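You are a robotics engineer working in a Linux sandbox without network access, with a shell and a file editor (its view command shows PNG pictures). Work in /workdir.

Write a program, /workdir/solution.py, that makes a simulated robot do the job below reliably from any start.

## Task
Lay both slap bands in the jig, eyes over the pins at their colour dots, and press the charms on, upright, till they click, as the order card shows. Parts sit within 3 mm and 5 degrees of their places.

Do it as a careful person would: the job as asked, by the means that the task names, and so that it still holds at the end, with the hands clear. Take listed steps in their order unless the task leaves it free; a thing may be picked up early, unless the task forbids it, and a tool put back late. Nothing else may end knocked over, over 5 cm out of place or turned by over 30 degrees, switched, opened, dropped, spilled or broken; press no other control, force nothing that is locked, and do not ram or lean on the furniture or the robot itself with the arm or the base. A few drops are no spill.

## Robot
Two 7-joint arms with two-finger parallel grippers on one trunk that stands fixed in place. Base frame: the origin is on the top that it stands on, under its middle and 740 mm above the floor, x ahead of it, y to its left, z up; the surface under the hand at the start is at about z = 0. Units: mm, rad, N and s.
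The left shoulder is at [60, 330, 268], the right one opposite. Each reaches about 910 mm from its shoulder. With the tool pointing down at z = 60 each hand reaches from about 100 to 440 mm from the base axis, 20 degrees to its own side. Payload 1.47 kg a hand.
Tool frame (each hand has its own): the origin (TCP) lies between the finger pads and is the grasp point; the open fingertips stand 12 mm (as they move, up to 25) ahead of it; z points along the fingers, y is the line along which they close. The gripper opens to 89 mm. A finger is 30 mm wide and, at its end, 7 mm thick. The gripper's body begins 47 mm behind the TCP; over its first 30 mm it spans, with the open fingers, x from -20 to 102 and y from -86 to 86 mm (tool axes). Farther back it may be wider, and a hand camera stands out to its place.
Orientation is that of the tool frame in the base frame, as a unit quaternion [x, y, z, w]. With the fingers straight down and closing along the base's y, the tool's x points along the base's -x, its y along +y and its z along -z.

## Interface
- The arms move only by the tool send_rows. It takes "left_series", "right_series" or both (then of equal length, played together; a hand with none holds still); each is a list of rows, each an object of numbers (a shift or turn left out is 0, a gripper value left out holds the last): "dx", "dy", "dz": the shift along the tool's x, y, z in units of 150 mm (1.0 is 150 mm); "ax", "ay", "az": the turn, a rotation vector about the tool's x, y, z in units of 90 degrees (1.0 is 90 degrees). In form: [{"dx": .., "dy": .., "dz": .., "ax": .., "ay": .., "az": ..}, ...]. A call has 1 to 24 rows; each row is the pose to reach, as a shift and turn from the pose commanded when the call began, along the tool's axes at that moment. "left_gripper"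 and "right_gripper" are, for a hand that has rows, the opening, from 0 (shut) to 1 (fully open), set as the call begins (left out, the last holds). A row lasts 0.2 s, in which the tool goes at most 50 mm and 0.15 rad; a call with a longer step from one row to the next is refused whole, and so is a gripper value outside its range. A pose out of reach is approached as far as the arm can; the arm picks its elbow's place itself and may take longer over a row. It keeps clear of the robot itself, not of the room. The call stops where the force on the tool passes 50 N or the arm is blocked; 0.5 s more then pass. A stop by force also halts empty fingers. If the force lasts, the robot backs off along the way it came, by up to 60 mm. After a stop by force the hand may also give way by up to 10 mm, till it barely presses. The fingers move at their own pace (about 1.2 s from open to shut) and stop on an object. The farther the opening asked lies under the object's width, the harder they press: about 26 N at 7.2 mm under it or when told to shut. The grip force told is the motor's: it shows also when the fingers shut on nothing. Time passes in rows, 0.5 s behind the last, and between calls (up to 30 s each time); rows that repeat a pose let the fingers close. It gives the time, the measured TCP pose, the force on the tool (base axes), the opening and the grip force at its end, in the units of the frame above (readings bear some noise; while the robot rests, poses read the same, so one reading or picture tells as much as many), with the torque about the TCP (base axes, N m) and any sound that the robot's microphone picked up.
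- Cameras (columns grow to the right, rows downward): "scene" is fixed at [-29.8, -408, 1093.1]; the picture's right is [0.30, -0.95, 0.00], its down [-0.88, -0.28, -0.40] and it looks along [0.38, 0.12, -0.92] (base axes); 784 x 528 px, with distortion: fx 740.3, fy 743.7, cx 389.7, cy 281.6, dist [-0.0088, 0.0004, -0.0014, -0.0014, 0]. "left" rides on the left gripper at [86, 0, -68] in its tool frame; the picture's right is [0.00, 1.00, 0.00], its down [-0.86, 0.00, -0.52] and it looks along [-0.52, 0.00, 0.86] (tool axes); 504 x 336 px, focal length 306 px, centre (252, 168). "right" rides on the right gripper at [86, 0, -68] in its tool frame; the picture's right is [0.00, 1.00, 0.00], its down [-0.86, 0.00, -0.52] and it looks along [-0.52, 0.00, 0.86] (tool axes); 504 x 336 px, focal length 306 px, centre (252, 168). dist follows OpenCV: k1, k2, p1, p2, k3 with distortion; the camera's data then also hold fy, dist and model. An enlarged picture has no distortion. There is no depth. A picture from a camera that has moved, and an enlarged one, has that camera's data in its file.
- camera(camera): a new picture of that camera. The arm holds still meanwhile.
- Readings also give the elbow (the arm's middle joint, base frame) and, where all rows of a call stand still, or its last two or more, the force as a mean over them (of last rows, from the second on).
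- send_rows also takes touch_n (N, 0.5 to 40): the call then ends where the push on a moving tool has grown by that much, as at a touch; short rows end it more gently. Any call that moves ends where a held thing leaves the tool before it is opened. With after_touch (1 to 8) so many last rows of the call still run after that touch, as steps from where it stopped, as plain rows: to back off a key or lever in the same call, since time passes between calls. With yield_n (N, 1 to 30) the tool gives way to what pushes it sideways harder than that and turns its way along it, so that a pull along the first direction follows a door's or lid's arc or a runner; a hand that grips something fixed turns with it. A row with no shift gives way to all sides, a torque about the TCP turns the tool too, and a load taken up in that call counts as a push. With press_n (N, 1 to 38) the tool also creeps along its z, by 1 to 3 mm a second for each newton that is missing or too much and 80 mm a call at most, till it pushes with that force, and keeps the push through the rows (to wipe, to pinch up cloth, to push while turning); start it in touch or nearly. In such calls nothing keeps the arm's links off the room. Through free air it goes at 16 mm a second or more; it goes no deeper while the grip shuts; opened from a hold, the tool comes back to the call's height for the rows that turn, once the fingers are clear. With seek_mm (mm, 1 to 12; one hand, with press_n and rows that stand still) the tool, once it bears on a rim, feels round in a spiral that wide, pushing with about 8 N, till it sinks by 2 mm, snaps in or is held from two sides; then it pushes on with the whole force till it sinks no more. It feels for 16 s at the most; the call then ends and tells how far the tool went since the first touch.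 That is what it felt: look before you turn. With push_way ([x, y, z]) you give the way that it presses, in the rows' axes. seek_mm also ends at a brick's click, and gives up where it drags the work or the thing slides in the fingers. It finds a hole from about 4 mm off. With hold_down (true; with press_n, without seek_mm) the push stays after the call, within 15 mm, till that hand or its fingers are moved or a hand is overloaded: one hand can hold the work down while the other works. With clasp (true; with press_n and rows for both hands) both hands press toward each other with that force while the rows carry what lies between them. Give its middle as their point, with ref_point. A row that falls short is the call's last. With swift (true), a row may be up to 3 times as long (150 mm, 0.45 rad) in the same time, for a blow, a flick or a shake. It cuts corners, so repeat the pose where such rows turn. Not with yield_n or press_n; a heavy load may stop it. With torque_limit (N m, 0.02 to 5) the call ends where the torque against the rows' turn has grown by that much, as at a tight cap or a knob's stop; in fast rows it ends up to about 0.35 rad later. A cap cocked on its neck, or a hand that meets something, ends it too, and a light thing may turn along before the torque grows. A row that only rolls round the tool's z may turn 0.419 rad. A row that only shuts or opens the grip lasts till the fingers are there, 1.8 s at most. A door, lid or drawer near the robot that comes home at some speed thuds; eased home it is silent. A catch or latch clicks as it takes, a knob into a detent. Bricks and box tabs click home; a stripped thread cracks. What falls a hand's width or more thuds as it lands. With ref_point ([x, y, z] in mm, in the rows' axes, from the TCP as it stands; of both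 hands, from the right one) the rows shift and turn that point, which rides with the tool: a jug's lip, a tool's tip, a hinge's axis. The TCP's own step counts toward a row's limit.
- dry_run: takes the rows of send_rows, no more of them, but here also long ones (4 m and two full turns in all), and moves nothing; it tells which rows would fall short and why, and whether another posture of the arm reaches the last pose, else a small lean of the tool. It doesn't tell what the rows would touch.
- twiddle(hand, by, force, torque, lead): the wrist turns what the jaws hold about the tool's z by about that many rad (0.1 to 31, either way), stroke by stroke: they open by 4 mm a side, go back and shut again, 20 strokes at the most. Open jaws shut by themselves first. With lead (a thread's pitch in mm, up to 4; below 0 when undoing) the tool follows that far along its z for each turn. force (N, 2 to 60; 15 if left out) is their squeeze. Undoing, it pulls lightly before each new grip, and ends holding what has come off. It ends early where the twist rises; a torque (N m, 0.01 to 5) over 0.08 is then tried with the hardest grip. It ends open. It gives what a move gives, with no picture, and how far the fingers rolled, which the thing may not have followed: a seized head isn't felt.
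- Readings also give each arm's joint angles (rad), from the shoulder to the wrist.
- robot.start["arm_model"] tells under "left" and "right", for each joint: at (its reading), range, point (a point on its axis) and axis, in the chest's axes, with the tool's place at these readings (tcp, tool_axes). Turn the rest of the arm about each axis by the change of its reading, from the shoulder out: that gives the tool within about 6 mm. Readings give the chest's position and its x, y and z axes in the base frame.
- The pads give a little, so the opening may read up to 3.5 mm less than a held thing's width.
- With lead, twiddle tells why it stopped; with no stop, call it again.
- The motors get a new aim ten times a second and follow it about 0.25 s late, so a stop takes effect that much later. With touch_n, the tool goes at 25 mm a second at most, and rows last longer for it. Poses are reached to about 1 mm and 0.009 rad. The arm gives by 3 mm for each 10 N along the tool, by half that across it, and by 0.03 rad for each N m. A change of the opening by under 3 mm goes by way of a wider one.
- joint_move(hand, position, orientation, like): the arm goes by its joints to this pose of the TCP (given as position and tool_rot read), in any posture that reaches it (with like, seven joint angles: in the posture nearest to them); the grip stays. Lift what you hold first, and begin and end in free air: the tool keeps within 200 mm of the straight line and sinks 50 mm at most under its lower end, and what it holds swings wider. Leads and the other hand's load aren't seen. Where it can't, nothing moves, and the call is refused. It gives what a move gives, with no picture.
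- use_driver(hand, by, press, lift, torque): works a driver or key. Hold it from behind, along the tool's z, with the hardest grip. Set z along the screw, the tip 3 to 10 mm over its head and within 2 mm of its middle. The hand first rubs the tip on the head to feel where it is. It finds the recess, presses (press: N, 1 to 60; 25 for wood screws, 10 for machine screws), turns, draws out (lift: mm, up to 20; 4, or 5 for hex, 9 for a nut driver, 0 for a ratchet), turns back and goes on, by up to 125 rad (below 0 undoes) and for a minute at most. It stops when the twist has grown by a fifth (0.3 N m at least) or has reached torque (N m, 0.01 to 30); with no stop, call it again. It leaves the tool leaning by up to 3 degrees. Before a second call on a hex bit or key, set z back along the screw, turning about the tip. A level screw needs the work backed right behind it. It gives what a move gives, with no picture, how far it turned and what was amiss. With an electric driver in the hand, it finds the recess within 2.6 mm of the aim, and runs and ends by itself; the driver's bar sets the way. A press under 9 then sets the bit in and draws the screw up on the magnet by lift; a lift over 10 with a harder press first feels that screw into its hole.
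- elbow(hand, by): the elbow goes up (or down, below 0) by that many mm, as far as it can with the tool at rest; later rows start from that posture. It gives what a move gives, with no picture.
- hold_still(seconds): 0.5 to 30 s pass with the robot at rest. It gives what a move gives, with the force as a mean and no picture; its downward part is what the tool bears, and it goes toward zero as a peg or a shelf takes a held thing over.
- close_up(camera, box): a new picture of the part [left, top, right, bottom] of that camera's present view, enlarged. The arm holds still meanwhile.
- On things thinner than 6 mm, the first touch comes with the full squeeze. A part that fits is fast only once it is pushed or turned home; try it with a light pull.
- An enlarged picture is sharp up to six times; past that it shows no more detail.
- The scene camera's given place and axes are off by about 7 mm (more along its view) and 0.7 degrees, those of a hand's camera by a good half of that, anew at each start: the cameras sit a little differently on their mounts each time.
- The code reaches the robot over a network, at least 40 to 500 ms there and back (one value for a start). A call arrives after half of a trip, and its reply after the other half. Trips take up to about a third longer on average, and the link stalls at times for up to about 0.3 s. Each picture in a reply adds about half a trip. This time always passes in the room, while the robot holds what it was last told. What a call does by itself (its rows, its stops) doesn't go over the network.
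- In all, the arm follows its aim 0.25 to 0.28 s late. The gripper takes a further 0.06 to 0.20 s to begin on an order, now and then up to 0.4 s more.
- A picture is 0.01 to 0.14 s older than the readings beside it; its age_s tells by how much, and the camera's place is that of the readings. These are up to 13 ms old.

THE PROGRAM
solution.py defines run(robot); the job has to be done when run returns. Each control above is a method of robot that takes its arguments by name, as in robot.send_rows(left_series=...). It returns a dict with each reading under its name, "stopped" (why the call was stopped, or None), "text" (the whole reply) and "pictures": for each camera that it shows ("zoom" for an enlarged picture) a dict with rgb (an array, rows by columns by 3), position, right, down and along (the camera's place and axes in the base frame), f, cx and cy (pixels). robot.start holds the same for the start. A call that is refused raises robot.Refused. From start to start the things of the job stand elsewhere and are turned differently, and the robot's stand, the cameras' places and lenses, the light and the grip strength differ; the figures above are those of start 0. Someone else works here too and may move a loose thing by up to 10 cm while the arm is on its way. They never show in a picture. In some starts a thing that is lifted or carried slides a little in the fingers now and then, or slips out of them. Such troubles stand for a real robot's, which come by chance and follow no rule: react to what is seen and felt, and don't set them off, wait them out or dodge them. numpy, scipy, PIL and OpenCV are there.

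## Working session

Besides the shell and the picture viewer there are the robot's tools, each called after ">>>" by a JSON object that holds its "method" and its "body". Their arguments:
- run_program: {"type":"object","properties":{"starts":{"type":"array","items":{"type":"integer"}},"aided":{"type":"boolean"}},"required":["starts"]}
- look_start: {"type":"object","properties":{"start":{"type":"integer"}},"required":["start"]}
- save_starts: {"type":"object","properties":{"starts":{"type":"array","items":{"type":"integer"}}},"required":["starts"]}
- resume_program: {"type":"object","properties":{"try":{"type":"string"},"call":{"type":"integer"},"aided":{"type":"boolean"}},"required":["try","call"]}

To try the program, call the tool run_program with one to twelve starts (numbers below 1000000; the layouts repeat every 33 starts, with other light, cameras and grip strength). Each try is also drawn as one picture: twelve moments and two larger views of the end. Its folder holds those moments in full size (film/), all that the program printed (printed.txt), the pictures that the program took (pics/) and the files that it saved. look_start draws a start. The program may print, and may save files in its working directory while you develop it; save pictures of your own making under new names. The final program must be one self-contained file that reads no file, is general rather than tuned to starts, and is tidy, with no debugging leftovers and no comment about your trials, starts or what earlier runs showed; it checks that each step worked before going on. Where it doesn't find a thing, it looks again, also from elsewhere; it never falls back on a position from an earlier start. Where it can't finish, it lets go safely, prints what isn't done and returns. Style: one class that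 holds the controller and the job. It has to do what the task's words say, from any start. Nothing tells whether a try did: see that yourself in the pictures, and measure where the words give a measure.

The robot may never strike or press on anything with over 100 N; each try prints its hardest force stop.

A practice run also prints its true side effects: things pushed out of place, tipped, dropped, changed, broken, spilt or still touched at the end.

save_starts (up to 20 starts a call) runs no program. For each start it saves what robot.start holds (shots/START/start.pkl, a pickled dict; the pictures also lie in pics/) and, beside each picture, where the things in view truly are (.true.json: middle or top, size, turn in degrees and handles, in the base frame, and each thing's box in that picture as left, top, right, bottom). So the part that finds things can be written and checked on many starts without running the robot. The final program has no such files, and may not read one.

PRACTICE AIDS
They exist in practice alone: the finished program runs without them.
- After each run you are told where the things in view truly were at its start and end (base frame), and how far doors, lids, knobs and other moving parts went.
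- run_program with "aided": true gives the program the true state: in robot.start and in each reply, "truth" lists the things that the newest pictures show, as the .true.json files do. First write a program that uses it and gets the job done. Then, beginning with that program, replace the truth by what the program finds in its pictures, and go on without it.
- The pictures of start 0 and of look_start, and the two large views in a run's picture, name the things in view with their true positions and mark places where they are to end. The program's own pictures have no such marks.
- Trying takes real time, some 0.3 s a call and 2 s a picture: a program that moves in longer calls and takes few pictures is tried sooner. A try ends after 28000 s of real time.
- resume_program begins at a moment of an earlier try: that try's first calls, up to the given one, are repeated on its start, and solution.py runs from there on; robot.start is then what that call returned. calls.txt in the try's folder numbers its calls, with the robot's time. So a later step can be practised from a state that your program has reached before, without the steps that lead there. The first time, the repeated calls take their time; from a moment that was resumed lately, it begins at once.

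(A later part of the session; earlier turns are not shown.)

```bash
cd /workdir; for s in 2 21; do echo "== $s"; grep -E "seat |fit press_charm|^X pressed|^X seek|^X ---" runs/013_start$s/log.txt | sed -e 's/stopped in row.*/STOP/' -e 's/fit press_charm//' -e 's/ M \[.*//' | cut -c1-150; done; for s in 3 7 11; do grep -E "seat " runs/013_start$s/log.txt | cut -c1-170;  grep -E "^X pressed|^X seek|^X ---|^X band" runs/013_start$s/log.txt | sed -e 's/stopped in row.*/STOP/'  -e 's/ M \[.*//' | cut -c1-120; done
```

```text
== 2
   fit calibrate JIG 283.7 -198.8 19.5 y-13.40 t0.0 d[-3.9 -1.8 -0.5] s0.90 [0.8, 0.9, 0.9, 0.9, 1.0, 0.9, 1.0] seat 3.1 1.5 0.5 y0.23 t0.1
   fit calibrate JIG 284.2 -198.4 20.1 y-12.99 t0.0 d[0.4 0.5 0.1] s0.77 [0.6, 0.7, 1.0, 0.9, 0.7, 0.7, 0.8] seat 2.2 1.9 -9.2 y-0.26 t0.3
    charm 203.5 -215.6 82.1 y-85.24 t0.7 d[0.2 2.1 0.3] s0.95 [0.9, 1.0, 1.0]
    BAND 274.9 -234.3 23.2 y-14.82 t0.0 d[-1.  -1.1  0.2] s0.91 [1.0, 0.7, 1.0, 0.0, 0.0, 0.0, 0.0, 0.0, 0.0]
X ---- charm 0 design 4 x -76.0 yaw 4 0 0 grasp [-0.7  0.1 19.1] seat z 52.2
X pressed snap=True [201.7, -214.8, 50.8] 169.4 F [0.8, 0.0, 7.3]
    charm 354.4 -176.3 84.3 y167.08 t0.5 d[ 0.6 -0.3  2.2] s0.99 [1.0, 1.0, 1.0]
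    BAND 293.8 -165.1 23.2 y-14.71 t0.1 d[ 1.9 -1.4  0.2] s1.00 [1.0, 0.0, 0.0, 0.0, 0.0, 1.0, 1.0, 1.0, 0.0]
X ---- charm 1 design 3 x 64.0 yaw 8 0 0 grasp [ 1.2  0.2 16.2] seat z 49.5
X pressed snap=True [356.5, -182.7, 49.3] 173.1 F [-1.3, 3.0, 9.6]
    charm 366.5 -253.6 80.8 y130.48 t0.4 d[-1.6 -1.6 -0.3] s0.95 [0.9, 1.0, 1.0]
    BAND 274.3 -234.3 23.3 y-14.80 t0.1 d[-1.6 -1.2  0.3] s0.99 [1.0, 0.0, 0.0, 0.0, 0.0, 0.0, 1.0, 1.0, 0.9]
X ---- charm 2 design 4 x 92.0 yaw 0 1.8 0 grasp [-7.3  0.1 19.6] seat z 53.0
X pressed snap=True [358.4, -257.9, 50.9] 165.7 F [-0.5, 1.0, 2.6]
    charm 258.3 -229.4 79.4 y-12.73 t0.7 d[0.3 0.2 0.2] s0.99 [1.0, 0.9, 1.0, 1.0]
    BAND 275.0 -234.9 23.7 y-14.46 t0.1 d[-0.8 -1.6  0.7] s1.00 [1.0, 0.0, 0.0, 0.0, 1.0, 1.0, 1.0, 1.0, 0.0]
X ---- charm 3 design 6 x -20.0 yaw 20 0 0 grasp [-1.6  0.  19.1] seat z 52.8
X pressed snap=False [257.4, -232.1, 56.9] 5.3 F [-0.7, -0.1, 0.3]
X seek snap=True [254.0, -229.1, 52.3] 5.5 F [-1.0, 0.0, 1.4]
    charm 311.3 -242.3 80.3 y-13.17 t0.2 d[ 1.3  0.3 -1.4] s1.00 [1.0, 1.0, 1.0]
    BAND 274.7 -235.2 24.1 y-14.90 t0.1 d[-1.  -2.   1.1] s1.00 [1.0, 0.0, 0.0, 0.0, 0.0, 0.0, 1.0, 1.0, 0.0]
X ---- charm 4 design 7 x 36.0 yaw 0 0 1.8 grasp [-1.6  0.2 19.6] seat z 53.8
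X pressed snap=False [314.0, -244.9, 55.8] -14.5 F [0.9, 2.6, 11.0]
X seek snap=True [308.9, -244.0, 53.4] -14.5 F [0.2, 0.0, 1.7]
    charm 302.3 -166.9 80.5 y4.37 t0.5 d[ 1.4 -1.2  0.7] s0.99 [1.0, 1.0, 1.0]
    BAND 292.9 -165.7 22.9 y-15.13 t0.0 d[ 1.2 -2.2 -0.1] s1.00 [1.0, 0.0, 0.0, 0.0, 0.0, 1.0, 1.0, 0.0, 0.0]
X ---- charm 5 design 1 x 8.0 yaw -12 0 0 grasp [-0.9 -0.2 18.1] seat z 51.0
X pressed snap=False [303.1, -169.0, 50.8] -44.0 F [-1.8, -2.6, 11.8]
X seek snap=False [301.8, -167.4, 48.3] -43.1 F [-1.4, 0.3, 2.0]
    charm 336.0 -248.4 81.3 y167.21 t1.1 d[-0.5  0.7  0.8] s1.00 [1.0, 1.0, 1.0, 1.0]
    BAND 275.3 -236.0 22.9 y-15.09 t0.0 d[-0.3 -2.7 -0.1] s0.99 [1.0, 0.0, 0.0, 0.0, 0.0, 0.0, 0.0, 1.0, 0.0]
X ---- charm 6 design 8 x 64.0 yaw 0 -3 1 grasp [-2.  -0.2 19.1] seat z 52.0
X pressed snap=True [336.5, -251.2, 51.4] -15.2 F [-3.2, -0.2, 8.2]
    charm 219.7 -147.7 81.3 y-12.66 t0.3 d[ 2.  -1.2 -0.8] s0.97 [1.0, 0.9, 1.0]
    BAND 293.2 -168.5 23.0 y-14.73 t0.1 d[ 2.1 -4.8 -0. ] s1.00 [1.0, 0.0, 1.0, 1.0, 1.0, 0.0, 0.0, 0.0, 0.0]
X ---- charm 7 design 0 x -76.0 yaw 0 0 0 grasp [-0.1 -0.2 19.2] seat z 52.2
X pressed snap=False [219.8, -149.4, 56.9] -14.8 F [0.2, -0.3, -0.2]
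X seek snap=True [219.1, -148.4, 52.7] -14.8 F [-0.4, 0.0, 3.1]
== 21
   fit calibrate JIG 331.8 -163.8 19.3 y38.75 t0.0 d[ 2.4 -1.7 -0.7] s0.78 [0.6, 0.8, 0.9, 0.8, 0.8, 0.8, 0.8] seat -0.4 1.6 -2.6 y-0.30 t0.2
   fit calibrate JIG 332.1 -163.4 19.0 y38.85 t0.0 d[ 0.5  0.2 -1. ] s0.83 [0.7, 0.7, 0.9, 0.9, 0.8, 0.9, 0.8] seat -0.5 -2.6 -4.0 y-0.19 t0.8
    charm 406.2 -150.4 80.4 y38.55 t0.5 d[ 0.4 -0.9  0.2] s1.00 [1.0, 1.0, 1.0, 1.0]
    BAND 354.9 -191.7 23.0 y38.76 t0.0 d[-0.  -0.4  0. ] s1.00 [1.0, 0.0, 0.0, 0.0, 0.0, 0.0, 0.0, 1.0, 1.0]
X ---- charm 0 design 8 x 64.0 yaw 4 0 0 grasp [-0.9 -0.7 17.7] seat z 50.7
X pressed snap=False [406.5, -151.3, 53.8] 43.2 F [-1.3, 0.5, 2.0]
X seek snap=True [404.2, -151.1, 50.1] 43.1 F [-1.5, -0.4, 1.7]
    charm 384.4 -173.4 82.6 y38.90 t0.6 d[-1.1 -0.5 -0.1] s0.96 [0.9, 1.0, 1.0]
    BAND 355.3 -192.1 23.5 y38.49 t0.0 d[ 0.  -0.9  0.5] s1.00 [1.0, 0.0, 0.0, 0.0, 0.0, 0.0, 1.0, 0.0, 1.0]
X ---- charm 1 design 7 x 36.0 yaw 8 0 0 grasp [-4.3 -0.7 17.7] seat z 51.3
X pressed snap=True [385.1, -167.1, 50.5] 46.2 F [-1.8, -3.3, 0.0]
    charm 362.6 -183.4 82.6 y38.31 t0.7 d[ 0.9 -1.3 -0.9] s0.98 [0.9, 1.0, 1.0, 1.0]
    BAND 355.3 -193.3 22.3 y38.33 t0.0 d[-0.7 -1.8 -0.7] s1.00 [1.0, 0.0, 0.0, 0.0, 0.0, 1.0, 0.0, 0.0, 0.0]
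X ---- charm 2 design 2 x 8.0 yaw 0 1.8 0 grasp [ 0.1 -0.6 19.3] seat z 51.6
X pressed snap=False [364.8, -186.9, 57.6] 38.8 F [-0.5, -0.5, 1.9]
X seek snap=True [360.1, -186.8, 52.9] 38.9 F [-0.3, -0.3, 0.6]
    charm 297.8 -241.6 80.7 y40.26 t0.6 d[-0.4 -1.  -1. ] s0.94 [0.8, 1.0, 1.0]
    BAND 356.6 -194.3 23.0 y38.31 t0.1 d[-0.4 -3.4 -0. ] s0.98 [1.0, 0.0, 1.0, 1.0, 0.9, 0.0, 0.0, 0.0, 0.0]
X ---- charm 3 design 4 x -76.0 yaw 20 0 0 grasp [-0.3 -0.7 19.8] seat z 52.9
X pressed snap=False [298.5, -241.0, 54.9] 56.9 F [1.3, 0.0, 1.5]
X seek snap=True [294.4, -242.7, 50.2] 56.8 F [0.6, -0.1, 1.6]
    charm 340.7 -203.9 82.0 y37.56 t0.6 d[ 0.9 -1.1  0.7] s0.70 [0.1, 0.7, 1.0, 1.0]
    BAND 355.5 -196.2 22.4 y38.52 t0.0 d[-2.4 -4.2 -0.6] s1.00 [1.0, 0.0, 0.0, 0.0, 1.0, 0.0, 0.0, 0.0, 0.0]
X ---- charm 4 design 6 x -20.0 yaw 0 0 1.8 grasp [ 0.1 -0.7 17.2] seat z 49.5
X pressed snap=True [338.7, -207.4, 50.0] 39.5 F [0.0, -0.5, 1.0]
    charm 428.2 -135.5 77.0 y109.91 t0.8 d[-0.9 -0.1 -0.4] s0.96 [0.9, 1.0, 1.0]
    BAND 355.9 -195.0 22.8 y38.46 t0.0 d[-1.3 -3.5 -0.2] s0.99 [1.0, 0.0, 0.0, 0.0, 0.0, 0.0, 0.0, 0.0, 1.0]
X ---- charm 5 design 4 x 92.0 yaw -12 0 0 grasp [ 5.1 -0.6 18.9] seat z 51.8
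X pressed snap=False [426.4, -139.3, 53.7] 27.4 F [-0.8, -2.0, 12.4]
X seek snap=False [422.0, -139.5, 51.2] 31.4 F [-3.6, -2.7, 9.7]
    charm 319.8 -221.9 83.3 y-140.78 t0.7 d[-1.2  0.8  1.1] s1.00 [1.0, 1.0, 1.0, 1.0, 1.0]
    BAND 355.4 -195.9 22.3 y38.65 t0.0 d[-2.3 -4.  -0.7] s1.00 [1.0, 0.0, 0.0, 1.0, 0.0, 0.0, 0.0, 0.0, 0.0]
X ---- charm 6 design 5 x -48.0 yaw 0 -3 1 grasp [ 1.1 -0.7 17.4] seat z 49.7
X pressed snap=True [315.9, -226.3, 51.0] 38.1 F [0.7, 2.6, 1.4]
   fit calibrate JIG 320.6 291.4 19.8 y-172.36 t0.1 d[-5.2  0.5 -0.2] s0.87 [0.7, 0.9, 0.9, 0.9, 0.9, 0.9, 0.9] seat -1.0 -2.0 -6.1 y-0.45 t0.5
   fit calibrate JIG 319.9 291.8 19.5 y-172.50 t0.0 d[ 0.6 -0.4 -0.5] s0.74 [0.5, 0.8, 0.8, 0.8, 0.7, 0.8, 0.8] seat -4.3 -0.2 -1.5 y0.12 t0.3
X ---- charm 0 design 4 x -76.0 yaw 4 0 0 grasp [-1.1 -1.3 20. ] seat z 52.7
X ---- charm 1 design 3 x 64.0 yaw 8 0 0 grasp [-1.  -1.3 16.4] seat z 49.1
X ---- charm 2 design 4 x 92.0 yaw 0 1.8 0 grasp [-3.7 -0.1 18.3] seat z 52.3
X ---- charm 3 design 8 x 64.0 yaw 20 0 0 grasp [ 0.  -0.2 17.8] seat z 50.6
X ---- charm 4 design 2 x -20.0 yaw 0 0 1.8 grasp [-0.6 -0.1 19.2] seat z 52.7
X ---- charm 5 design 0 x -76.0 yaw -12 0 0 grasp [-0.6 -1.3 19. ] seat z 52.2
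X ---- charm 6 design 7 x 36.0 yaw 0 -3 1 grasp [ 0.9 -1.4 17.9] seat z 51.0
X ---- charm 7 design 2 x 36.0 yaw 0 0 0 grasp [ 0.9 -0.2 19.5] seat z 52.9
X band down ok=False off=[-0.9  1.3] [324.8, 257.6, 52.8] -172.4 F [0.3, -0.3, 0.3]
X band seek [324.8, 256.2, 45.7] -173.1 F [-1.4, -0.5, 0.7]
X band down ok=False off=[-1.6  0.2] [315.0, 326.6, 48.9] 7.3 F [3.6, 0.4, 0.1]
X band seek [312.9, 328.1, 45.2] 4.2 F [5.0, 2.6, 2.2]
X ---- charm 0 design 4 x -76.0 yaw 4 0 0 grasp [-1.1 -1.3 20. ] seat z 52.7
X pressed snap=True [390.1, 333.7, 54.7] 8.9 F [-0.5, 1.0, 0.5]
X ---- charm 1 design 3 x 64.0 yaw 8 0 0 grasp [-1.  -1.3 16.4] seat z 49.1
X pressed snap=True [256.1, 251.1, 49.3] -157.0 F [0.6, -0.5, 0.5]
X ---- charm 2 design 4 x 92.0 yaw 0 1.8 0 grasp [-3.7 -0.1 18.3] seat z 52.3
X pressed snap=False [223.7, 321.9, 57.4] 8.4 F [0.2, 4.0, 9.9]
X seek snap=False [224.3, 318.7, 58.1] 9.8 F [-4.5, 1.0, 10.4]
X ---- charm 3 design 8 x 64.0 yaw 20 0 0 grasp [ 0.  -0.2 17.8] seat z 50.6
X pressed snap=False [259.3, 322.4, 60.6] 28.8 F [1.9, -0.6, 1.7]
X seek snap=False [260.3, 326.4, 53.3] 28.7 F [0.3, -0.5, 3.0]
X ---- charm 4 design 2 x -20.0 yaw 0 0 1.8 grasp [-0.6 -0.1 19.2] seat z 52.7
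X pressed snap=True [340.3, 257.6, 52.5] 3.9 F [-0.9, 1.7, 5.0]
X ---- charm 5 design 0 x -76.0 yaw -12 0 0 grasp [-0.6 -1.3 19. ] seat z 52.2
X pressed snap=True [393.8, 262.2, 52.9] 173.2 F [1.1, 2.1, 0.9]
X ---- charm 6 design 7 x 36.0 yaw 0 -3 1 grasp [ 0.9 -1.4 17.9] seat z 51.0
X pressed snap=False [282.4, 324.8, 56.8] -164.5 F [0.2, 0.6, 0.3]
X seek snap=False [285.6, 327.5, 54.5] -164.7 F [2.7, 0.6, 5.7]
X ---- charm 7 design 2 x 36.0 yaw 0 0 0 grasp [ 0.9 -0.2 19.5] seat z 52.9
X pressed snap=True [282.1, 254.5, 53.0] -175.0 F [0.4, -6.2, 7.6]
   fit calibrate JIG 282.4 -216.0 18.7 y-161.71 t0.1 d[-8.4  4.3 -1.3] s0.82 [0.7, 0.8, 0.8, 0.9, 0.9, 0.8, 0.9] seat -1.1 0.2 -7.2 y-0.39 t0.1
   fit calibrate JIG 282.5 -216.5 19.6 y-161.71 t0.0 d[ 0.1  0.5 -0.4] s0.86 [0.7, 0.8, 0.9, 0.9, 0.9, 0.8, 0.9] seat -7.6 2.7 -0.2 y0.09 t0.2
X ---- charm 0 design 3 x 64.0 yaw 4 0 0 grasp [-0.3  0.1 17.3] seat z 50.6
X ---- charm 1 design 1 x 8.0 yaw 8 0 0 grasp [-1.2  0.  18.3] seat z 51.3
X ---- charm 2 design 1 x -48.0 yaw 0 1.8 0 grasp [ 0.3  0.1 17.7] seat z 51.0
X band down ok=False off=[0.9 1.3] [295.4, -249.3, 51.2] -161.9 F [0.1, 0.3, 0.8]
X band seek [294.0, -250.6, 45.6] -161.8 F [-0.2, -0.9, 0.4]
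X ---- charm 0 design 3 x 64.0 yaw 4 0 0 grasp [-0.3  0.1 17.3] seat z 50.6
X pressed snap=True [233.1, -270.3, 50.0] -158.3 F [1.2, 2.5, 5.8]
X ---- charm 1 design 1 x 8.0 yaw 8 0 0 grasp [-1.2  0.  18.3] seat z 51.3
X pressed snap=True [284.6, -253.5, 50.7] -153.6 F [1.5, 1.1, 0.6]
X ---- charm 2 design 1 x -48.0 yaw 0 1.8 0 grasp [ 0.3  0.1 17.7] seat z 51.0
X pressed snap=False [338.3, -237.4, 53.7] 18.8 F [-1.2, 3.3, 10.2]
X seek snap=True [338.6, -235.7, 48.5] 18.8 F [0.5, 0.5, 0.4]
   fit calibrate JIG 302.7 -249.0 19.2 y-90.12 t0.0 d[-5.8 -1.3 -0.8] s0.93 [0.9, 1.0, 1.0, 0.9, 0.9, 0.9, 1.0] seat -4.7 2.0 -5.2 y0.20 t0.3
   fit calibrate JIG 302.4 -249.1 20.0 y-90.02 t0.0 d[ 0.1 -0.3 -0. ] s0.91 [0.9, 0.9, 0.9, 0.9, 0.9, 0.9, 0.9] seat 1.4 2.2 0.8 y0.39 t0.5
X ---- charm 0 design 0 x -76.0 yaw 4 0 0 grasp [-0.1  1.  17.7] seat z 50.6
X ---- charm 1 design 2 x -20.0 yaw 8 0 0 grasp [-0.3  1.1 19.6] seat z 52.6
X ---- charm 2 design 2 x 36.0 yaw 0 1.8 0 grasp [-0.7  1.2 19.2] seat z 52.2
X ---- charm 3 design 1 x 8.0 yaw 20 0 0 grasp [-0.9  1.1 18.7] seat z 51.9
X band down ok=False off=[1.6 0. ] [340.4, -248.4, 51.4] -90.2 F [0.3, -0.4, -0.2]
X band seek [334.2, -247.4, 45.4] -87.9 F [0.1, -0.9, 0.4]
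X band down ok=False off=[ 0.3 -1.6] [265.0, -251.7, 47.3] -88.2 F [0.1, 0.5, 1.4]
X band down ok=False off=[0.  1.6] [261.7, -248.2, 51.4] 91.6 F [0.6, 0.3, -0.2]
X band seek [262.4, -249.0, 45.2] 91.7 F [-0.2, -0.1, 1.7]
X band down ok=False off=[0.6 1.5] [262.7, -245.8, 53.2] -88.7 F [0.9, -0.4, 0.2]
X band seek [259.2, -244.3, 45.4] -88.5 F [0.3, -1.3, 0.7]
X band down ok=True off=[-1.3 -0.9] [258.2, -242.4, 47.0] -88.2 F [0.5, -0.8, 0.9]
X ---- charm 0 design 0 x -76.0 yaw 4 0 0 grasp [-0.1  1.  17.7] seat z 50.6
X pressed snap=False [338.6, -171.0, 52.8] 94.5 F [-0.7, 0.2, 2.8]
X seek snap=False [332.6, -173.7, 48.7] 95.8 F [-0.7, -1.0, 7.8]
X ---- charm 1 design 2 x -20.0 yaw 8 0 0 grasp [-0.3  1.1 19.6] seat z 52.6
X pressed snap=False [340.4, -228.8, 52.4] 99.0 F [-2.5, -1.3, 10.7]
X seek snap=False [341.8, -229.4, 52.3] 100.5 F [-0.3, 6.3, 6.4]
X ---- charm 2 design 2 x 36.0 yaw 0 1.8 0 grasp [-0.7  1.2 19.2] seat z 52.2
X pressed snap=False [334.8, -287.8, 50.8] -88.9 F [-2.9, -1.2, 9.4]
X seek snap=False [335.7, -288.0, 48.8] -88.4 F [-0.8, 1.8, 5.9]
X ---- charm 3 design 1 x 8.0 yaw 20 0 0 grasp [-0.9  1.1 18.7] seat z 51.9
X pressed snap=False [335.8, -257.6, 53.2] -76.5 F [0.1, 0.2, 2.1]
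X seek snap=False [337.9, -263.9, 48.3] -76.5 F [0.7, 4.5, 4.9]
```

```bash
cd /workdir; for s in 2 3 7 11 21; do echo "== $s"; grep -o -E "^#[0-9]+ t[0-9.]+ [a-z_/<>]+|heard[^']*" runs/013_start$s/log.txt | grep -B1 heard | paste -s | sed 's/\t--\t/\n/g' | awk '{printf "%s %s %s | ", $1,$3,$5}'; echo; done; grep -n -A22 "X ---- charm 2" runs/013_start11/log.txt | cut -c1-250; grep -A14 "X ---- charm 5" runs/013_start2/log.txt | cut -c1-250
```

```text
== 2
#345 bring_charm/press_charm snap | #388 bring_charm/press_charm snap | #418 bring_charm/press_charm snap | #453 bring_charm/press_charm snap | #485 bring_charm/press_charm snap | #589 bring_charm/press_charm snap | #628 bring_charm/press_charm snap | #639 bring_charm/press_charm pop | #672 bring_charm/press_charm snap | 
== 3
#334 bring_charm/press_charm snap | #365 bring_charm/press_charm snap | #476 bring_charm/press_charm snap | #515 bring_charm/press_charm snap | #642 bring_charm/press_charm snap | 
== 7
#284 bring_charm/press_charm snap | #313 bring_charm/press_charm snap | #345 bring_charm/press_charm snap | 
== 11
   | 
== 21
#297 bring_charm/press_charm snap | #329 bring_charm/press_charm snap | #362 bring_charm/press_charm snap | #395 bring_charm/press_charm snap | #427 bring_charm/press_charm snap | #616 bring_charm/press_charm snap | 
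508:X ---- charm 2 design 2 x 36.0 yaw 0 1.8 0 grasp [-0.7  1.2 19.2] seat z 52.2
509-#526 t525.2 bring_charm/press_charm R4 [335.7, -286.3, 61.1] F[0.5, 0.0, 0.8] w20.0  
510-#527 t526.1 press_charm/settle R2 [334.6, -287.7, 59.9] F[0.0, -0.2, 0.2] w20.0  
511-#528 t528.0 bring_charm/press_charm R6 [334.8, -287.8, 50.8] F[-2.9, -1.2, 9.4] w20.0 {'touch_n': 14.0} 
512-X pressed snap=False [334.8, -287.8, 50.8] -88.9 F [-2.9, -1.2, 9.4] M [-0.03, 0.04, -0.02] 20.0 
513-#529 t544.7 bring_charm/press_charm R3 [335.7, -288.0, 48.8] F[-0.8, 1.8, 5.9] w20.0 {'press_n': 20.0, 'seek_mm': 3.0} ['the right tool went since the first touch: [0.7, -0.2, -1.9]']
514-X seek snap=False [335.7, -288.0, 48.8] -88.4 F [-0.8, 1.8, 5.9] M [-0.03, 0.06, 0.01] 20.0 
515-X ['chest position: [0.1, 0.0, 268.0]', 'chest axes: [[1.0, 0.0, 0.0001], [0.0, 1.0, -0.0001], [-0.0001, 0.0001, 1.0]]']
516-#530 pic bring_charm/press_charm right [205, 204, 331, 288]
517-X in fingers yaw 0.5 0.99
518-#531 t546.5 let_go/grip R1 [335.6, -288.1, 48.8] F[-0.8, 0.1, -0.7] w32.4 {'gripper': 0.36} 
519-#532 t547.7 press_charm/let_go R3 [334.9, -289.6, 71.2] F[0.3, -0.7, -0.1] w32.4  
520-#533 t548.7 bring_charm/press_charm R2 [334.7, -285.4, 100.9] F[-0.5, 0.0, 0.2] w32.4  
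521-#534 pic press_charm/seen right [189, 125, 333, 221]
522-X seen after press [-2.7  1.2 -3.4] -36.1 0.37
523-#535 t550.4 bring_charm/press_charm R3 [335.1, -285.9, 67.1] F[0.2, 0.3, -0.6] w32.4  
524-#536 t551.7 bring_charm/press_charm R3 [334.5, -285.5, 52.9] F[-0.1, -0.2, 0.7] w32.2 {'touch_n': 5.0} 
525-#537 t553.6 press_charm/grip R1 [334.5, -285.5, 52.8] F[0.5, 0.1, -0.5] w20.0 {'gripper': 0.13} 
526-X regrip [334.5, -285.5, 52.8] -88.9 F [0.5, 0.1, -0.5] M [0.03, 0.01, 0.02] 20.0 
527-#538 t554.6 bring_charm/press_charm R2 [334.7, -285.4, 53.8] F[0.0, -0.8, -0.2] w20.0 {'torque_limit': 0.35} 
528-X twist 3.3 [334.7, -285.4, 53.8] -85.4 F [0.0, -0.8, -0.2] M [-0.06, 0.0, 0.04] 20.0 
529-#539 t555.6 bring_charm/press_charm R2 [334.9, -285.6, 53.8] F[-0.4, -0.2, -0.1] w20.0 {'torque_limit': 0.35} 
530-X twist 6.7 [334.9, -285.6, 53.8] -82.1 F [-0.4, -0.2, -0.1] M [0.03, -0.04, 0.03] 20.0 
X ---- charm 5 design 1 x 8.0 yaw -12 0 0 grasp [-0.9 -0.2 18.1] seat z 51.0
#578 t609.1 bring_charm/press_charm R5 [300.8, -168.4, 59.2] F[0.4, 0.7, 0.1] w19.8  
#579 t610.9 bring_charm/press_charm R6 [303.1, -169.0, 50.8] F[-1.8, -2.6, 11.8] w19.8 {'touch_n': 14.0} 
X pressed snap=False [303.1, -169.0, 50.8] -44.0 F [-1.8, -2.6, 11.8] M [-0.07, 0.05, -0.02] 19.8 
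#580 t627.3 bring_charm/press_charm R3 [301.8, -167.4, 48.3] F[-1.4, 0.3, 2.0] w19.7 {'press_n': 20.0, 'seek_mm': 3.0} ['the right tool went since the first touch: [-1.5, 1.7, -2.5]', 'stopped in row 3 (right hand): it sank and bears again, or is hel
X seek snap=False [301.8, -167.4, 48.3] -43.1 F [-1.4, 0.3, 2.0] M [-0.01, 0.06, -0.02] 19.7 stopped in row 3 (right hand): it sank and bears a
X ['head pan, tilt: [-0.489, 1.096]', 'stopped in row 3 (right hand): it sank and bears again, or is held from two sides; the commanded pose is now the measured one']
#581 pic bring_charm/press_charm right [186, 205, 312, 289]
X in fingers yaw -15.4 0.49
#582 t628.7 let_go/grip R1 [301.7, -167.4, 48.3] F[0.0, 1.0, 0.8] w32.0 {'gripper': 0.36} 
#583 t630.0 press_charm/let_go R3 [302.1, -167.0, 73.4] F[-0.3, -0.4, 1.1] w32.0  
#584 t631.2 bring_charm/press_charm R3 [301.4, -168.6, 98.1] F[0.3, -0.4, 0.2] w32.0  
#585 pic press_charm/seen right [174, 129, 318, 225]
X seen after press [ 1.5 -0.1  2. ] -17.7 0.95
#586 t632.9 bring_charm/press_charm R3 [301.5, -167.2, 66.0] F[0.1, 0.0, 0.7] w32.0  
```

```bash
cd /workdir; grep -E "Setback|misses|fit (band_lies|seat_band|lay_band)|^X band|stopped in" runs/013_start11/log.txt | head -64 | sed -e 's/stopped in row/STOP/' | cut -c1-170; echo; grep -E "Setback|misses|fit (band_lies|seat_band|lay_band)|^X band|BAND|X seen" runs/013_start3/log.txt | cut -c1-150
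```

```text
   fit lay_band BAND 144.6 -23.8 20.0 y-109.69 t0.5 d[ 0.7 -0.1  0.7] s0.84 [1.0, 0.3, 1.0, 1.0, 1.0, 1.0, 0.8, 0.7, 0.0]
#104 t113.2 seat_band/travel L11 [194.9, -94.1, 99.7] F[0.4, 0.2, 0.6] w16.2  ['STOP 7 (left hand): the held thing left the tool; the commanded pose is now the measured o
Setback: the move ended early: STOP 7 (left hand): the held thing left the tool; the commanded pose is now the measured one
   fit lay_band BAND 145.0 -23.4 20.2 y-98.36 t1.4 d[ 0.6 -0.4  0.6] s0.93 [1.0, 0.8, 1.0, 1.0, 1.0, 1.0, 1.0, 0.7, 0.0]
   fit seat_band JIG 302.3 -249.8 20.5 y-90.15 t0.0 d[ 0.7 -0.1  0.5] s0.97 [1.0, 0.7, 0.0, 1.0, 0.0, 0.0, 1.0]
#128 t133.7 seat_band/m L5 [340.4, -248.4, 51.4] F[0.3, -0.4, -0.2] w24.9 {'touch_n': 3.0} ["STOP 4 (left hand): the force on the tool changed by as much as was asked; th
X band down ok=False off=[1.6 0. ] [340.4, -248.4, 51.4] -90.2 F [0.3, -0.4, -0.2] M [-0.06, -0.01, -0.02] 24.9 STOP 4 (left hand): the force on the too
#129 t142.6 lay_band/seat_band L2 [334.2, -247.4, 45.4] F[0.1, -0.9, 0.4] w25.3 {'press_n': 4.0, 'seek_mm': 3.0} ['the left tool went since the first touch: [-5.8, 1.5, -
X band seek [334.2, -247.4, 45.4] -87.9 F [0.1, -0.9, 0.4] M [-0.01, -0.02, 0.0] 25.3 STOP 2 (left hand): it sank and bears ag
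X ['chest axes: [[1.0, 0.0, 0.0], [0.0, 1.0, 0.0], [0.0, 0.0, 1.0]]', 'STOP 2 (left hand): it sank and bears again, or is held from two sides; the commanded pose is now t
   fit band_lies_right JIG 298.0 -248.0 20.5 y-88.28 t0.1 d[-1.1 -4.4  0.5] s0.90 [0.9, 1.0, 1.0, 0.9, 0.8, 0.8, 1.0]
   fit band_lies_right BAND 333.7 -246.4 22.7 y-88.43 t0.6 d[-0.5 -0.3 -0.7] s0.85 [1.0, 0.5, 0.9, 1.0, 1.0, 0.9, 0.9, 0.9, 0.5]
misses [[-0.52, -0.01, 0.04], [-0.53, -0.56, -1.56]]
   fit lay_band BAND 134.0 -529.7 19.3 y-109.89 t1.9 d[-0.7 -0.1  1.3] s0.95 [1.0, 0.0, 1.0, 0.8, 1.0, 1.0, 1.0, 0.9, 0.8]
#154 t171.7 seat_band/travel R12 [271.9, -334.3, 110.5] F[0.0, -0.7, -0.1] w16.6  ['STOP 11 (right hand): the held thing left the tool; the commanded pose is now the meas
Setback: the move ended early: STOP 11 (right hand): the held thing left the tool; the commanded pose is now the measured one
   fit lay_band BAND 210.2 -489.2 9.4 y70.70 t4.3 d[-1.2  0.8  0.6] s0.64 [0.7, 0.0, 0.0, 0.7, 1.0, 1.0, 1.0, 0.8, 0.0]
   fit seat_band JIG 298.6 -247.7 19.7 y-88.27 t0.1 d[-1.3 -3.7 -0.3] s0.97 [0.9, 0.0, 0.0, 1.0, 0.0, 0.0, 1.0]
#177 t196.4 seat_band/m R5 [265.0, -251.7, 47.3] F[0.1, 0.5, 1.4] w24.6 {'touch_n': 3.0} ["STOP 3 (right hand): the force on the tool changed by as much as was asked; the
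X band down ok=False off=[ 0.3 -1.6] [265.0, -251.7, 47.3] -88.2 F [0.1, 0.5, 1.4] M [-0.03, 0.02, 0.0] 24.6 STOP 3 (right hand): the force on the to
   fit band_lies_right JIG 298.5 -247.8 19.7 y-88.40 t0.1 d[-1.3 -3.9 -0.3] s0.91 [0.9, 0.9, 1.0, 0.9, 0.8, 0.9, 0.9]
   fit band_lies_right BAND 263.1 -249.5 21.6 y-88.96 t0.7 d[ 0.7  0.6 -1.1] s0.67 [0.7, 0.3, 0.0, 0.7, 0.8, 0.9, 0.9, 0.9, 0.7]
misses [[0.67, 1.61, -1.55], [0.66, -0.45, -0.69]]
Setback: the band does not lie in its lane
   fit lay_band BAND 263.5 -293.7 24.2 y91.05 t0.8 d[-0.9  0.9  2.2] s0.91 [1.0, 0.0, 0.3, 0.8, 1.0, 1.0, 1.0, 0.9, 1.0]
   fit seat_band JIG 298.1 -246.7 20.7 y-88.36 t0.1 d[-2.4 -4.3  0.7] s0.98 [0.9, 1.0, 1.0, 0.0, 0.0, 0.0, 0.0]
#238 t269.0 seat_band/m L5 [261.7, -248.2, 51.4] F[0.6, 0.3, -0.2] w25.3 {'touch_n': 3.0} ["STOP 4 (left hand): the force on the tool changed by as much as was asked; the
X band down ok=False off=[0.  1.6] [261.7, -248.2, 51.4] 91.6 F [0.6, 0.3, -0.2] M [0.12, 0.0, 0.01] 25.3 STOP 4 (left hand): the force on the too
#239 t273.0 lay_band/seat_band L2 [262.4, -249.0, 45.2] F[-0.2, -0.1, 1.7] w25.1 {'press_n': 4.0, 'seek_mm': 3.0} ['the left tool went since the first touch: [0.5, -0.8, 
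X band seek [262.4, -249.0, 45.2] 91.7 F [-0.2, -0.1, 1.7] M [0.02, 0.04, 0.0] 25.1 STOP 2 (left hand): it sank and bears ag
X ['chest axes: [[1.0, 0.0, 0.0], [0.0, 1.0, 0.0], [0.0, 0.0, 1.0]]', 'STOP 2 (left hand): it sank and bears again, or is held from two sides; the commanded pose is now t
   fit band_lies_right JIG 298.1 -248.0 20.3 y-88.36 t0.2 d[-1.  -4.3  0.3] s0.78 [0.8, 0.8, 0.8, 0.7, 0.8, 0.8, 0.7]
   fit band_lies_right BAND 261.6 -248.2 20.3 y-88.35 t1.3 d[-0.9 -0.5 -3.1] s0.62 [1.0, 0.2, 0.4, 0.9, 1.0, 1.0, 0.7, 0.3, 0.1]
misses [[-0.89, -0.53, -1.41], [-0.91, -0.5, -4.83]]
Setback: the band does not lie in its lane
   fit band_lies_right JIG 298.1 -247.8 20.3 y-88.35 t0.2 d[-1.3 -4.2  0.3] s0.82 [0.9, 0.8, 0.9, 0.8, 0.7, 1.0, 0.7]
   fit band_lies_right BAND 261.6 -248.3 21.7 y-88.35 t0.8 d[-0.5 -0.5 -1.6] s0.70 [1.0, 0.2, 0.9, 0.8, 1.0, 0.9, 0.8, 0.5, 0.3]
misses [[-0.52, -0.49, -0.66], [-0.53, -0.49, -2.6]]
   fit lay_band BAND 261.7 -248.6 23.5 y-88.37 t0.8 d[0.2 0.  0.4] s0.86 [1.0, 0.3, 0.9, 1.0, 1.0, 1.0, 0.8, 0.8, 0.0]
   fit seat_band JIG 297.5 -246.6 20.6 y-88.47 t0.1 d[-2.4 -4.8  0.6] s0.90 [0.9, 0.6, 0.0, 0.9, 0.0, 0.0, 1.0]
#281 t309.7 seat_band/m L5 [262.7, -245.8, 53.2] F[0.9, -0.4, 0.2] w25.0 {'touch_n': 3.0} ["STOP 3 (left hand): the force on the tool changed by as much as was asked; the
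X band down ok=False off=[0.6 1.5] [262.7, -245.8, 53.2] -88.7 F [0.9, -0.4, 0.2] M [-0.01, 0.02, 0.03] 25.0 STOP 3 (left hand): the force on the too
#282 t319.0 lay_band/seat_band L2 [259.2, -244.3, 45.4] F[0.3, -1.3, 0.7] w25.3 {'press_n': 4.0, 'seek_mm': 3.0} ['the left tool went since the first touch: [-3.3, 1.9, -
X band seek [259.2, -244.3, 45.4] -88.5 F [0.3, -1.3, 0.7] M [-0.11, 0.04, -0.01] 25.3 STOP 2 (left hand): it sank and bears ag
X ['chest axes: [[1.0, 0.0, 0.0], [0.0, 1.0, 0.0], [0.0, 0.0, 1.0]]', 'STOP 2 (left hand): it sank and bears again, or is held from two sides; the commanded pose is now t
   fit band_lies_right JIG 295.3 -242.3 20.3 y-88.19 t0.2 d[-6.8 -7.1  0.3] s0.84 [0.9, 0.8, 1.0, 0.8, 0.8, 0.9, 0.8]
   fit band_lies_right BAND 259.0 -242.7 21.1 y-88.32 t0.9 d[-0.8 -0.2 -2.3] s0.70 [1.0, 0.3, 0.8, 1.0, 0.9, 0.9, 0.8, 0.4, 0.2]
misses [[-0.74, -0.0, -1.09], [-0.76, -0.5, -3.51]]
Setback: the band does not lie in its lane
   fit lay_band BAND 259.2 -243.3 23.7 y-88.33 t0.7 d[0.8 0.  0.9] s0.88 [1.0, 0.5, 1.0, 1.0, 1.0, 1.0, 0.7, 0.8, 0.0]
   fit seat_band JIG 294.6 -241.3 20.4 y-88.15 t0.1 d[-7.8 -7.8  0.4] s0.94 [0.9, 1.0, 0.0, 0.8, 0.0, 1.0, 1.0]
#315 t347.3 seat_band/m L5 [258.2, -242.4, 47.0] F[0.5, -0.8, 0.9] w24.8 {'touch_n': 3.0} ["STOP 5 (left hand): the force on the tool changed by as much as was asked; the
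X band down ok=True off=[-1.3 -0.9] [258.2, -242.4, 47.0] -88.2 F [0.5, -0.8, 0.9] M [-0.01, -0.02, -0.01] 24.8 STOP 5 (left hand): the force on the too
   fit band_lies_right JIG 295.1 -255.7 19.5 y-88.46 t0.1 d[ 6.6 -7.2 -0.5] s0.17 [0.5, 0.2, 0.1, 0.0, 0.0, 0.3, 0.1]
   fit band_lies_right BAND 258.1 -251.5 20.9 y-88.16 t0.4 d[-5.1 -0.9 -1.6] s0.10 [0.9, 0.0, 0.0, 0.0, 0.0, 0.0, 0.0, 0.0, 0.0]
misses [[-5.14, -1.47, -1.65], [-5.15, -0.35, -1.57]]
Setback: the band does not lie in its lane
Setback: the thing is not in the fingers
#475 t438.7 bring_charm/press_charm R6 [338.6, -171.0, 52.8] F[-0.7, 0.2, 2.8] w19.9 {'touch_n': 14.0} ["STOP 6 (right hand): the force on the tool changed by as much as 
X pressed snap=False [338.6, -171.0, 52.8] 94.5 F [-0.7, 0.2, 2.8] M [0.0, 0.07, 0.04] 19.9 STOP 6 (right hand): the force on the to
#560 t582.7 bring_charm/press_charm R6 [335.8, -257.6, 53.2] F[0.1, 0.2, 2.1] w19.7 {'touch_n': 14.0} ["STOP 6 (right hand): the force on the tool changed by as much as w
X pressed snap=False [335.8, -257.6, 53.2] -76.5 F [0.1, 0.2, 2.1] M [0.0, -0.02, -0.03] 19.7 STOP 6 (right hand): the force on the to
Setback: no hand can take this charm

   fit lay_band BAND 169.2 518.8 20.1 y-79.08 t1.5 d[0.1 0.1 0.3] s0.91 [1.0, 0.8, 1.0, 1.0, 1.0, 1.0, 0.8, 0.7, 0.0]
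   fit seat_band JIG 320.8 291.1 20.2 y-172.45 t0.0 d[-0.8  0.8  0.2] s0.93 [0.9, 0.0, 0.7, 1.0, 0.0, 0.0, 1.0]
X band down ok=False off=[-0.9  1.3] [324.8, 257.6, 52.8] -172.4 F [0.3, -0.3, 0.3] M [0.01, -0.05, 0.0] 24.6 stopped in row 3 (left hand): the force 
X band seek [324.8, 256.2, 45.7] -173.1 F [-1.4, -0.5, 0.7] M [-0.04, -0.03, 0.02] 24.6 stopped in row 2 (left hand): it sank and bears ag
   fit band_lies_right JIG 320.3 291.4 20.4 y-172.47 t0.0 d[-0.3  0.4  0.4] s0.82 [0.5, 1.0, 0.9, 0.8, 0.8, 0.7, 1.0]
   fit band_lies_right BAND 324.9 256.1 21.7 y-172.43 t1.3 d[ 0.  -0.4 -1.7] s0.70 [1.0, 0.3, 0.5, 0.7, 0.9, 0.9, 0.9, 0.7, 0.4]
misses [[0.01, -0.44, -0.69], [-0.0, -0.31, -2.66]]
Setback: the band does not lie in its lane
   fit band_lies_right JIG 320.5 291.4 20.4 y-172.37 t0.2 d[-0.5  0.4  0.4] s0.81 [0.7, 0.7, 0.8, 0.9, 0.8, 0.8, 1.0]
   fit band_lies_right BAND 325.2 256.1 23.8 y-172.37 t2.5 d[ 0.  -0.4  0.4] s0.79 [1.0, 0.8, 0.8, 0.7, 0.8, 0.9, 0.8, 0.7, 0.7]
misses [[0.01, -0.41, 0.46], [0.01, -0.42, 0.36]]
   fit lay_band BAND 171.8 -1.2 20.6 y-124.91 t2.0 d[-0.5 -0.   1.7] s0.98 [1.0, 0.0, 1.0, 1.0, 1.0, 1.0, 1.0, 0.8, 1.0]
   fit seat_band JIG 320.9 291.4 20.7 y-172.50 t0.0 d[-1.   0.5  0.7] s0.82 [0.5, 1.0, 1.0, 0.0, 0.0, 0.0, 0.0]
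X band down ok=False off=[-1.6  0.2] [315.0, 326.6, 48.9] 7.3 F [3.6, 0.4, 0.1] M [-0.01, 0.0, 0.08] 24.8 stopped in row 5 (left hand): the force on t
X band seek [312.9, 328.1, 45.2] 4.2 F [5.0, 2.6, 2.2] M [-0.02, 0.06, 0.2] 25.2 
   fit band_lies_right JIG 316.8 292.0 20.1 y-174.95 t0.1 d[ 3.1 -0.6  0.1] s0.71 [0.6, 0.6, 0.0, 0.9, 0.8, 0.8, 0.6]
   fit band_lies_right BAND 313.3 328.1 23.7 y-175.15 t0.3 d[ 0.3 -0.2  0.6] s0.79 [1.0, 0.3, 0.8, 0.7, 0.7, 0.8, 1.0, 1.0, 0.8]
misses [[0.35, 0.12, 0.36], [0.35, -0.62, 0.82]]
   fit press_charm BAND 312.5 327.3 22.7 y-175.03 t0.0 d[ 2.7 -0.2 -0.3] s0.92 [1.0, 0.8, 1.0, 0.0, 0.0, 0.0, 0.0, 0.0, 0.0]
X seen after press [-0.7  0.3  0.5] 5.1 0.97
X seen after twist [-0.1  2.1  0.4] 2.9 0.96
   fit press_charm BAND 320.5 256.4 22.9 y-174.90 t0.1 d[ 4.  -0.9 -0.1] s0.98 [1.0, 0.0, 0.0, 0.0, 0.0, 0.0, 1.0, 1.0, 0.9]
X seen after press [0.6 0.2 0.5] 7.7 0.79
X seen after twist [ 1.1 -0.2  0.6] 0.5 0.78
   fit press_charm BAND 312.2 330.1 23.9 y-171.82 t0.1 d[ 2.6 -3.1  0.9] s0.18 [0.1, 0.0, 0.0, 0.0, 0.0, 0.0, 0.2, 0.2, 0.2]
X seen after press [ 1.2  1.5 -3.1] -15.2 0.16
X seen after twist [ 1.3 -2.4 -0.3] -23.3 0.07
   fit press_charm BAND 314.1 329.6 22.9 y-170.74 t0.0 d[ 0.8 -2.3 -0.1] s0.09 [0.0, 0.0, 0.0, 0.0, 0.0, 0.1, 0.3, 0.0, 0.0]
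X seen after press [ 1.2 -3.2 -2.6] -4.8 0.16
X seen after twist [-3.6  0.2  5.4] -0.0 0.13
   fit press_charm BAND 318.9 255.8 23.5 y-175.41 t0.0 d[ 5.7 -0.5  0.5] s1.00 [1.0, 0.0, 1.0, 1.0, 1.0, 0.0, 0.0, 0.0, 0.0]
X seen after press [0.4 0.4 0.3] -0.5 0.99
   fit press_charm BAND 319.2 254.4 22.9 y-175.03 t0.1 d[ 5.6  0.9 -0.1] s0.83 [1.0, 0.3, 1.0, 1.0, 0.0, 0.0, 0.0, 0.0, 0.0]
X seen after press [ 0.  -0.   1.2] -12.3 0.76
X seen after twist [ 0.7 -0.   0.9] -0.3 0.76
Setback: no hand can take this charm
   fit press_charm BAND 313.8 327.8 23.1 y-174.66 t0.0 d[ 1.4 -0.5  0.1] s0.08 [0.1, 0.0, 0.0, 0.0, 0.0, 0.0, 0.1, 0.0, 0.0]
X seen after press [-2.2  0.   0.1] 18.1 0.34
X seen after twist [3.3 2.8 2.1] -30.2 0.14
Setback: the thing is not in the fingers
   fit press_charm BAND 317.6 256.3 23.4 y-175.27 t0.1 d[ 6.9 -1.2  0.4] s1.00 [1.0, 0.0, 0.0, 0.0, 0.0, 1.0, 1.0, 0.0, 1.0]
X seen after press [-1.2 -0.8 -1.5] 0.0 0.86
X seen after pull [-0.6 -0.7 -1.5] -0.2 0.86
```

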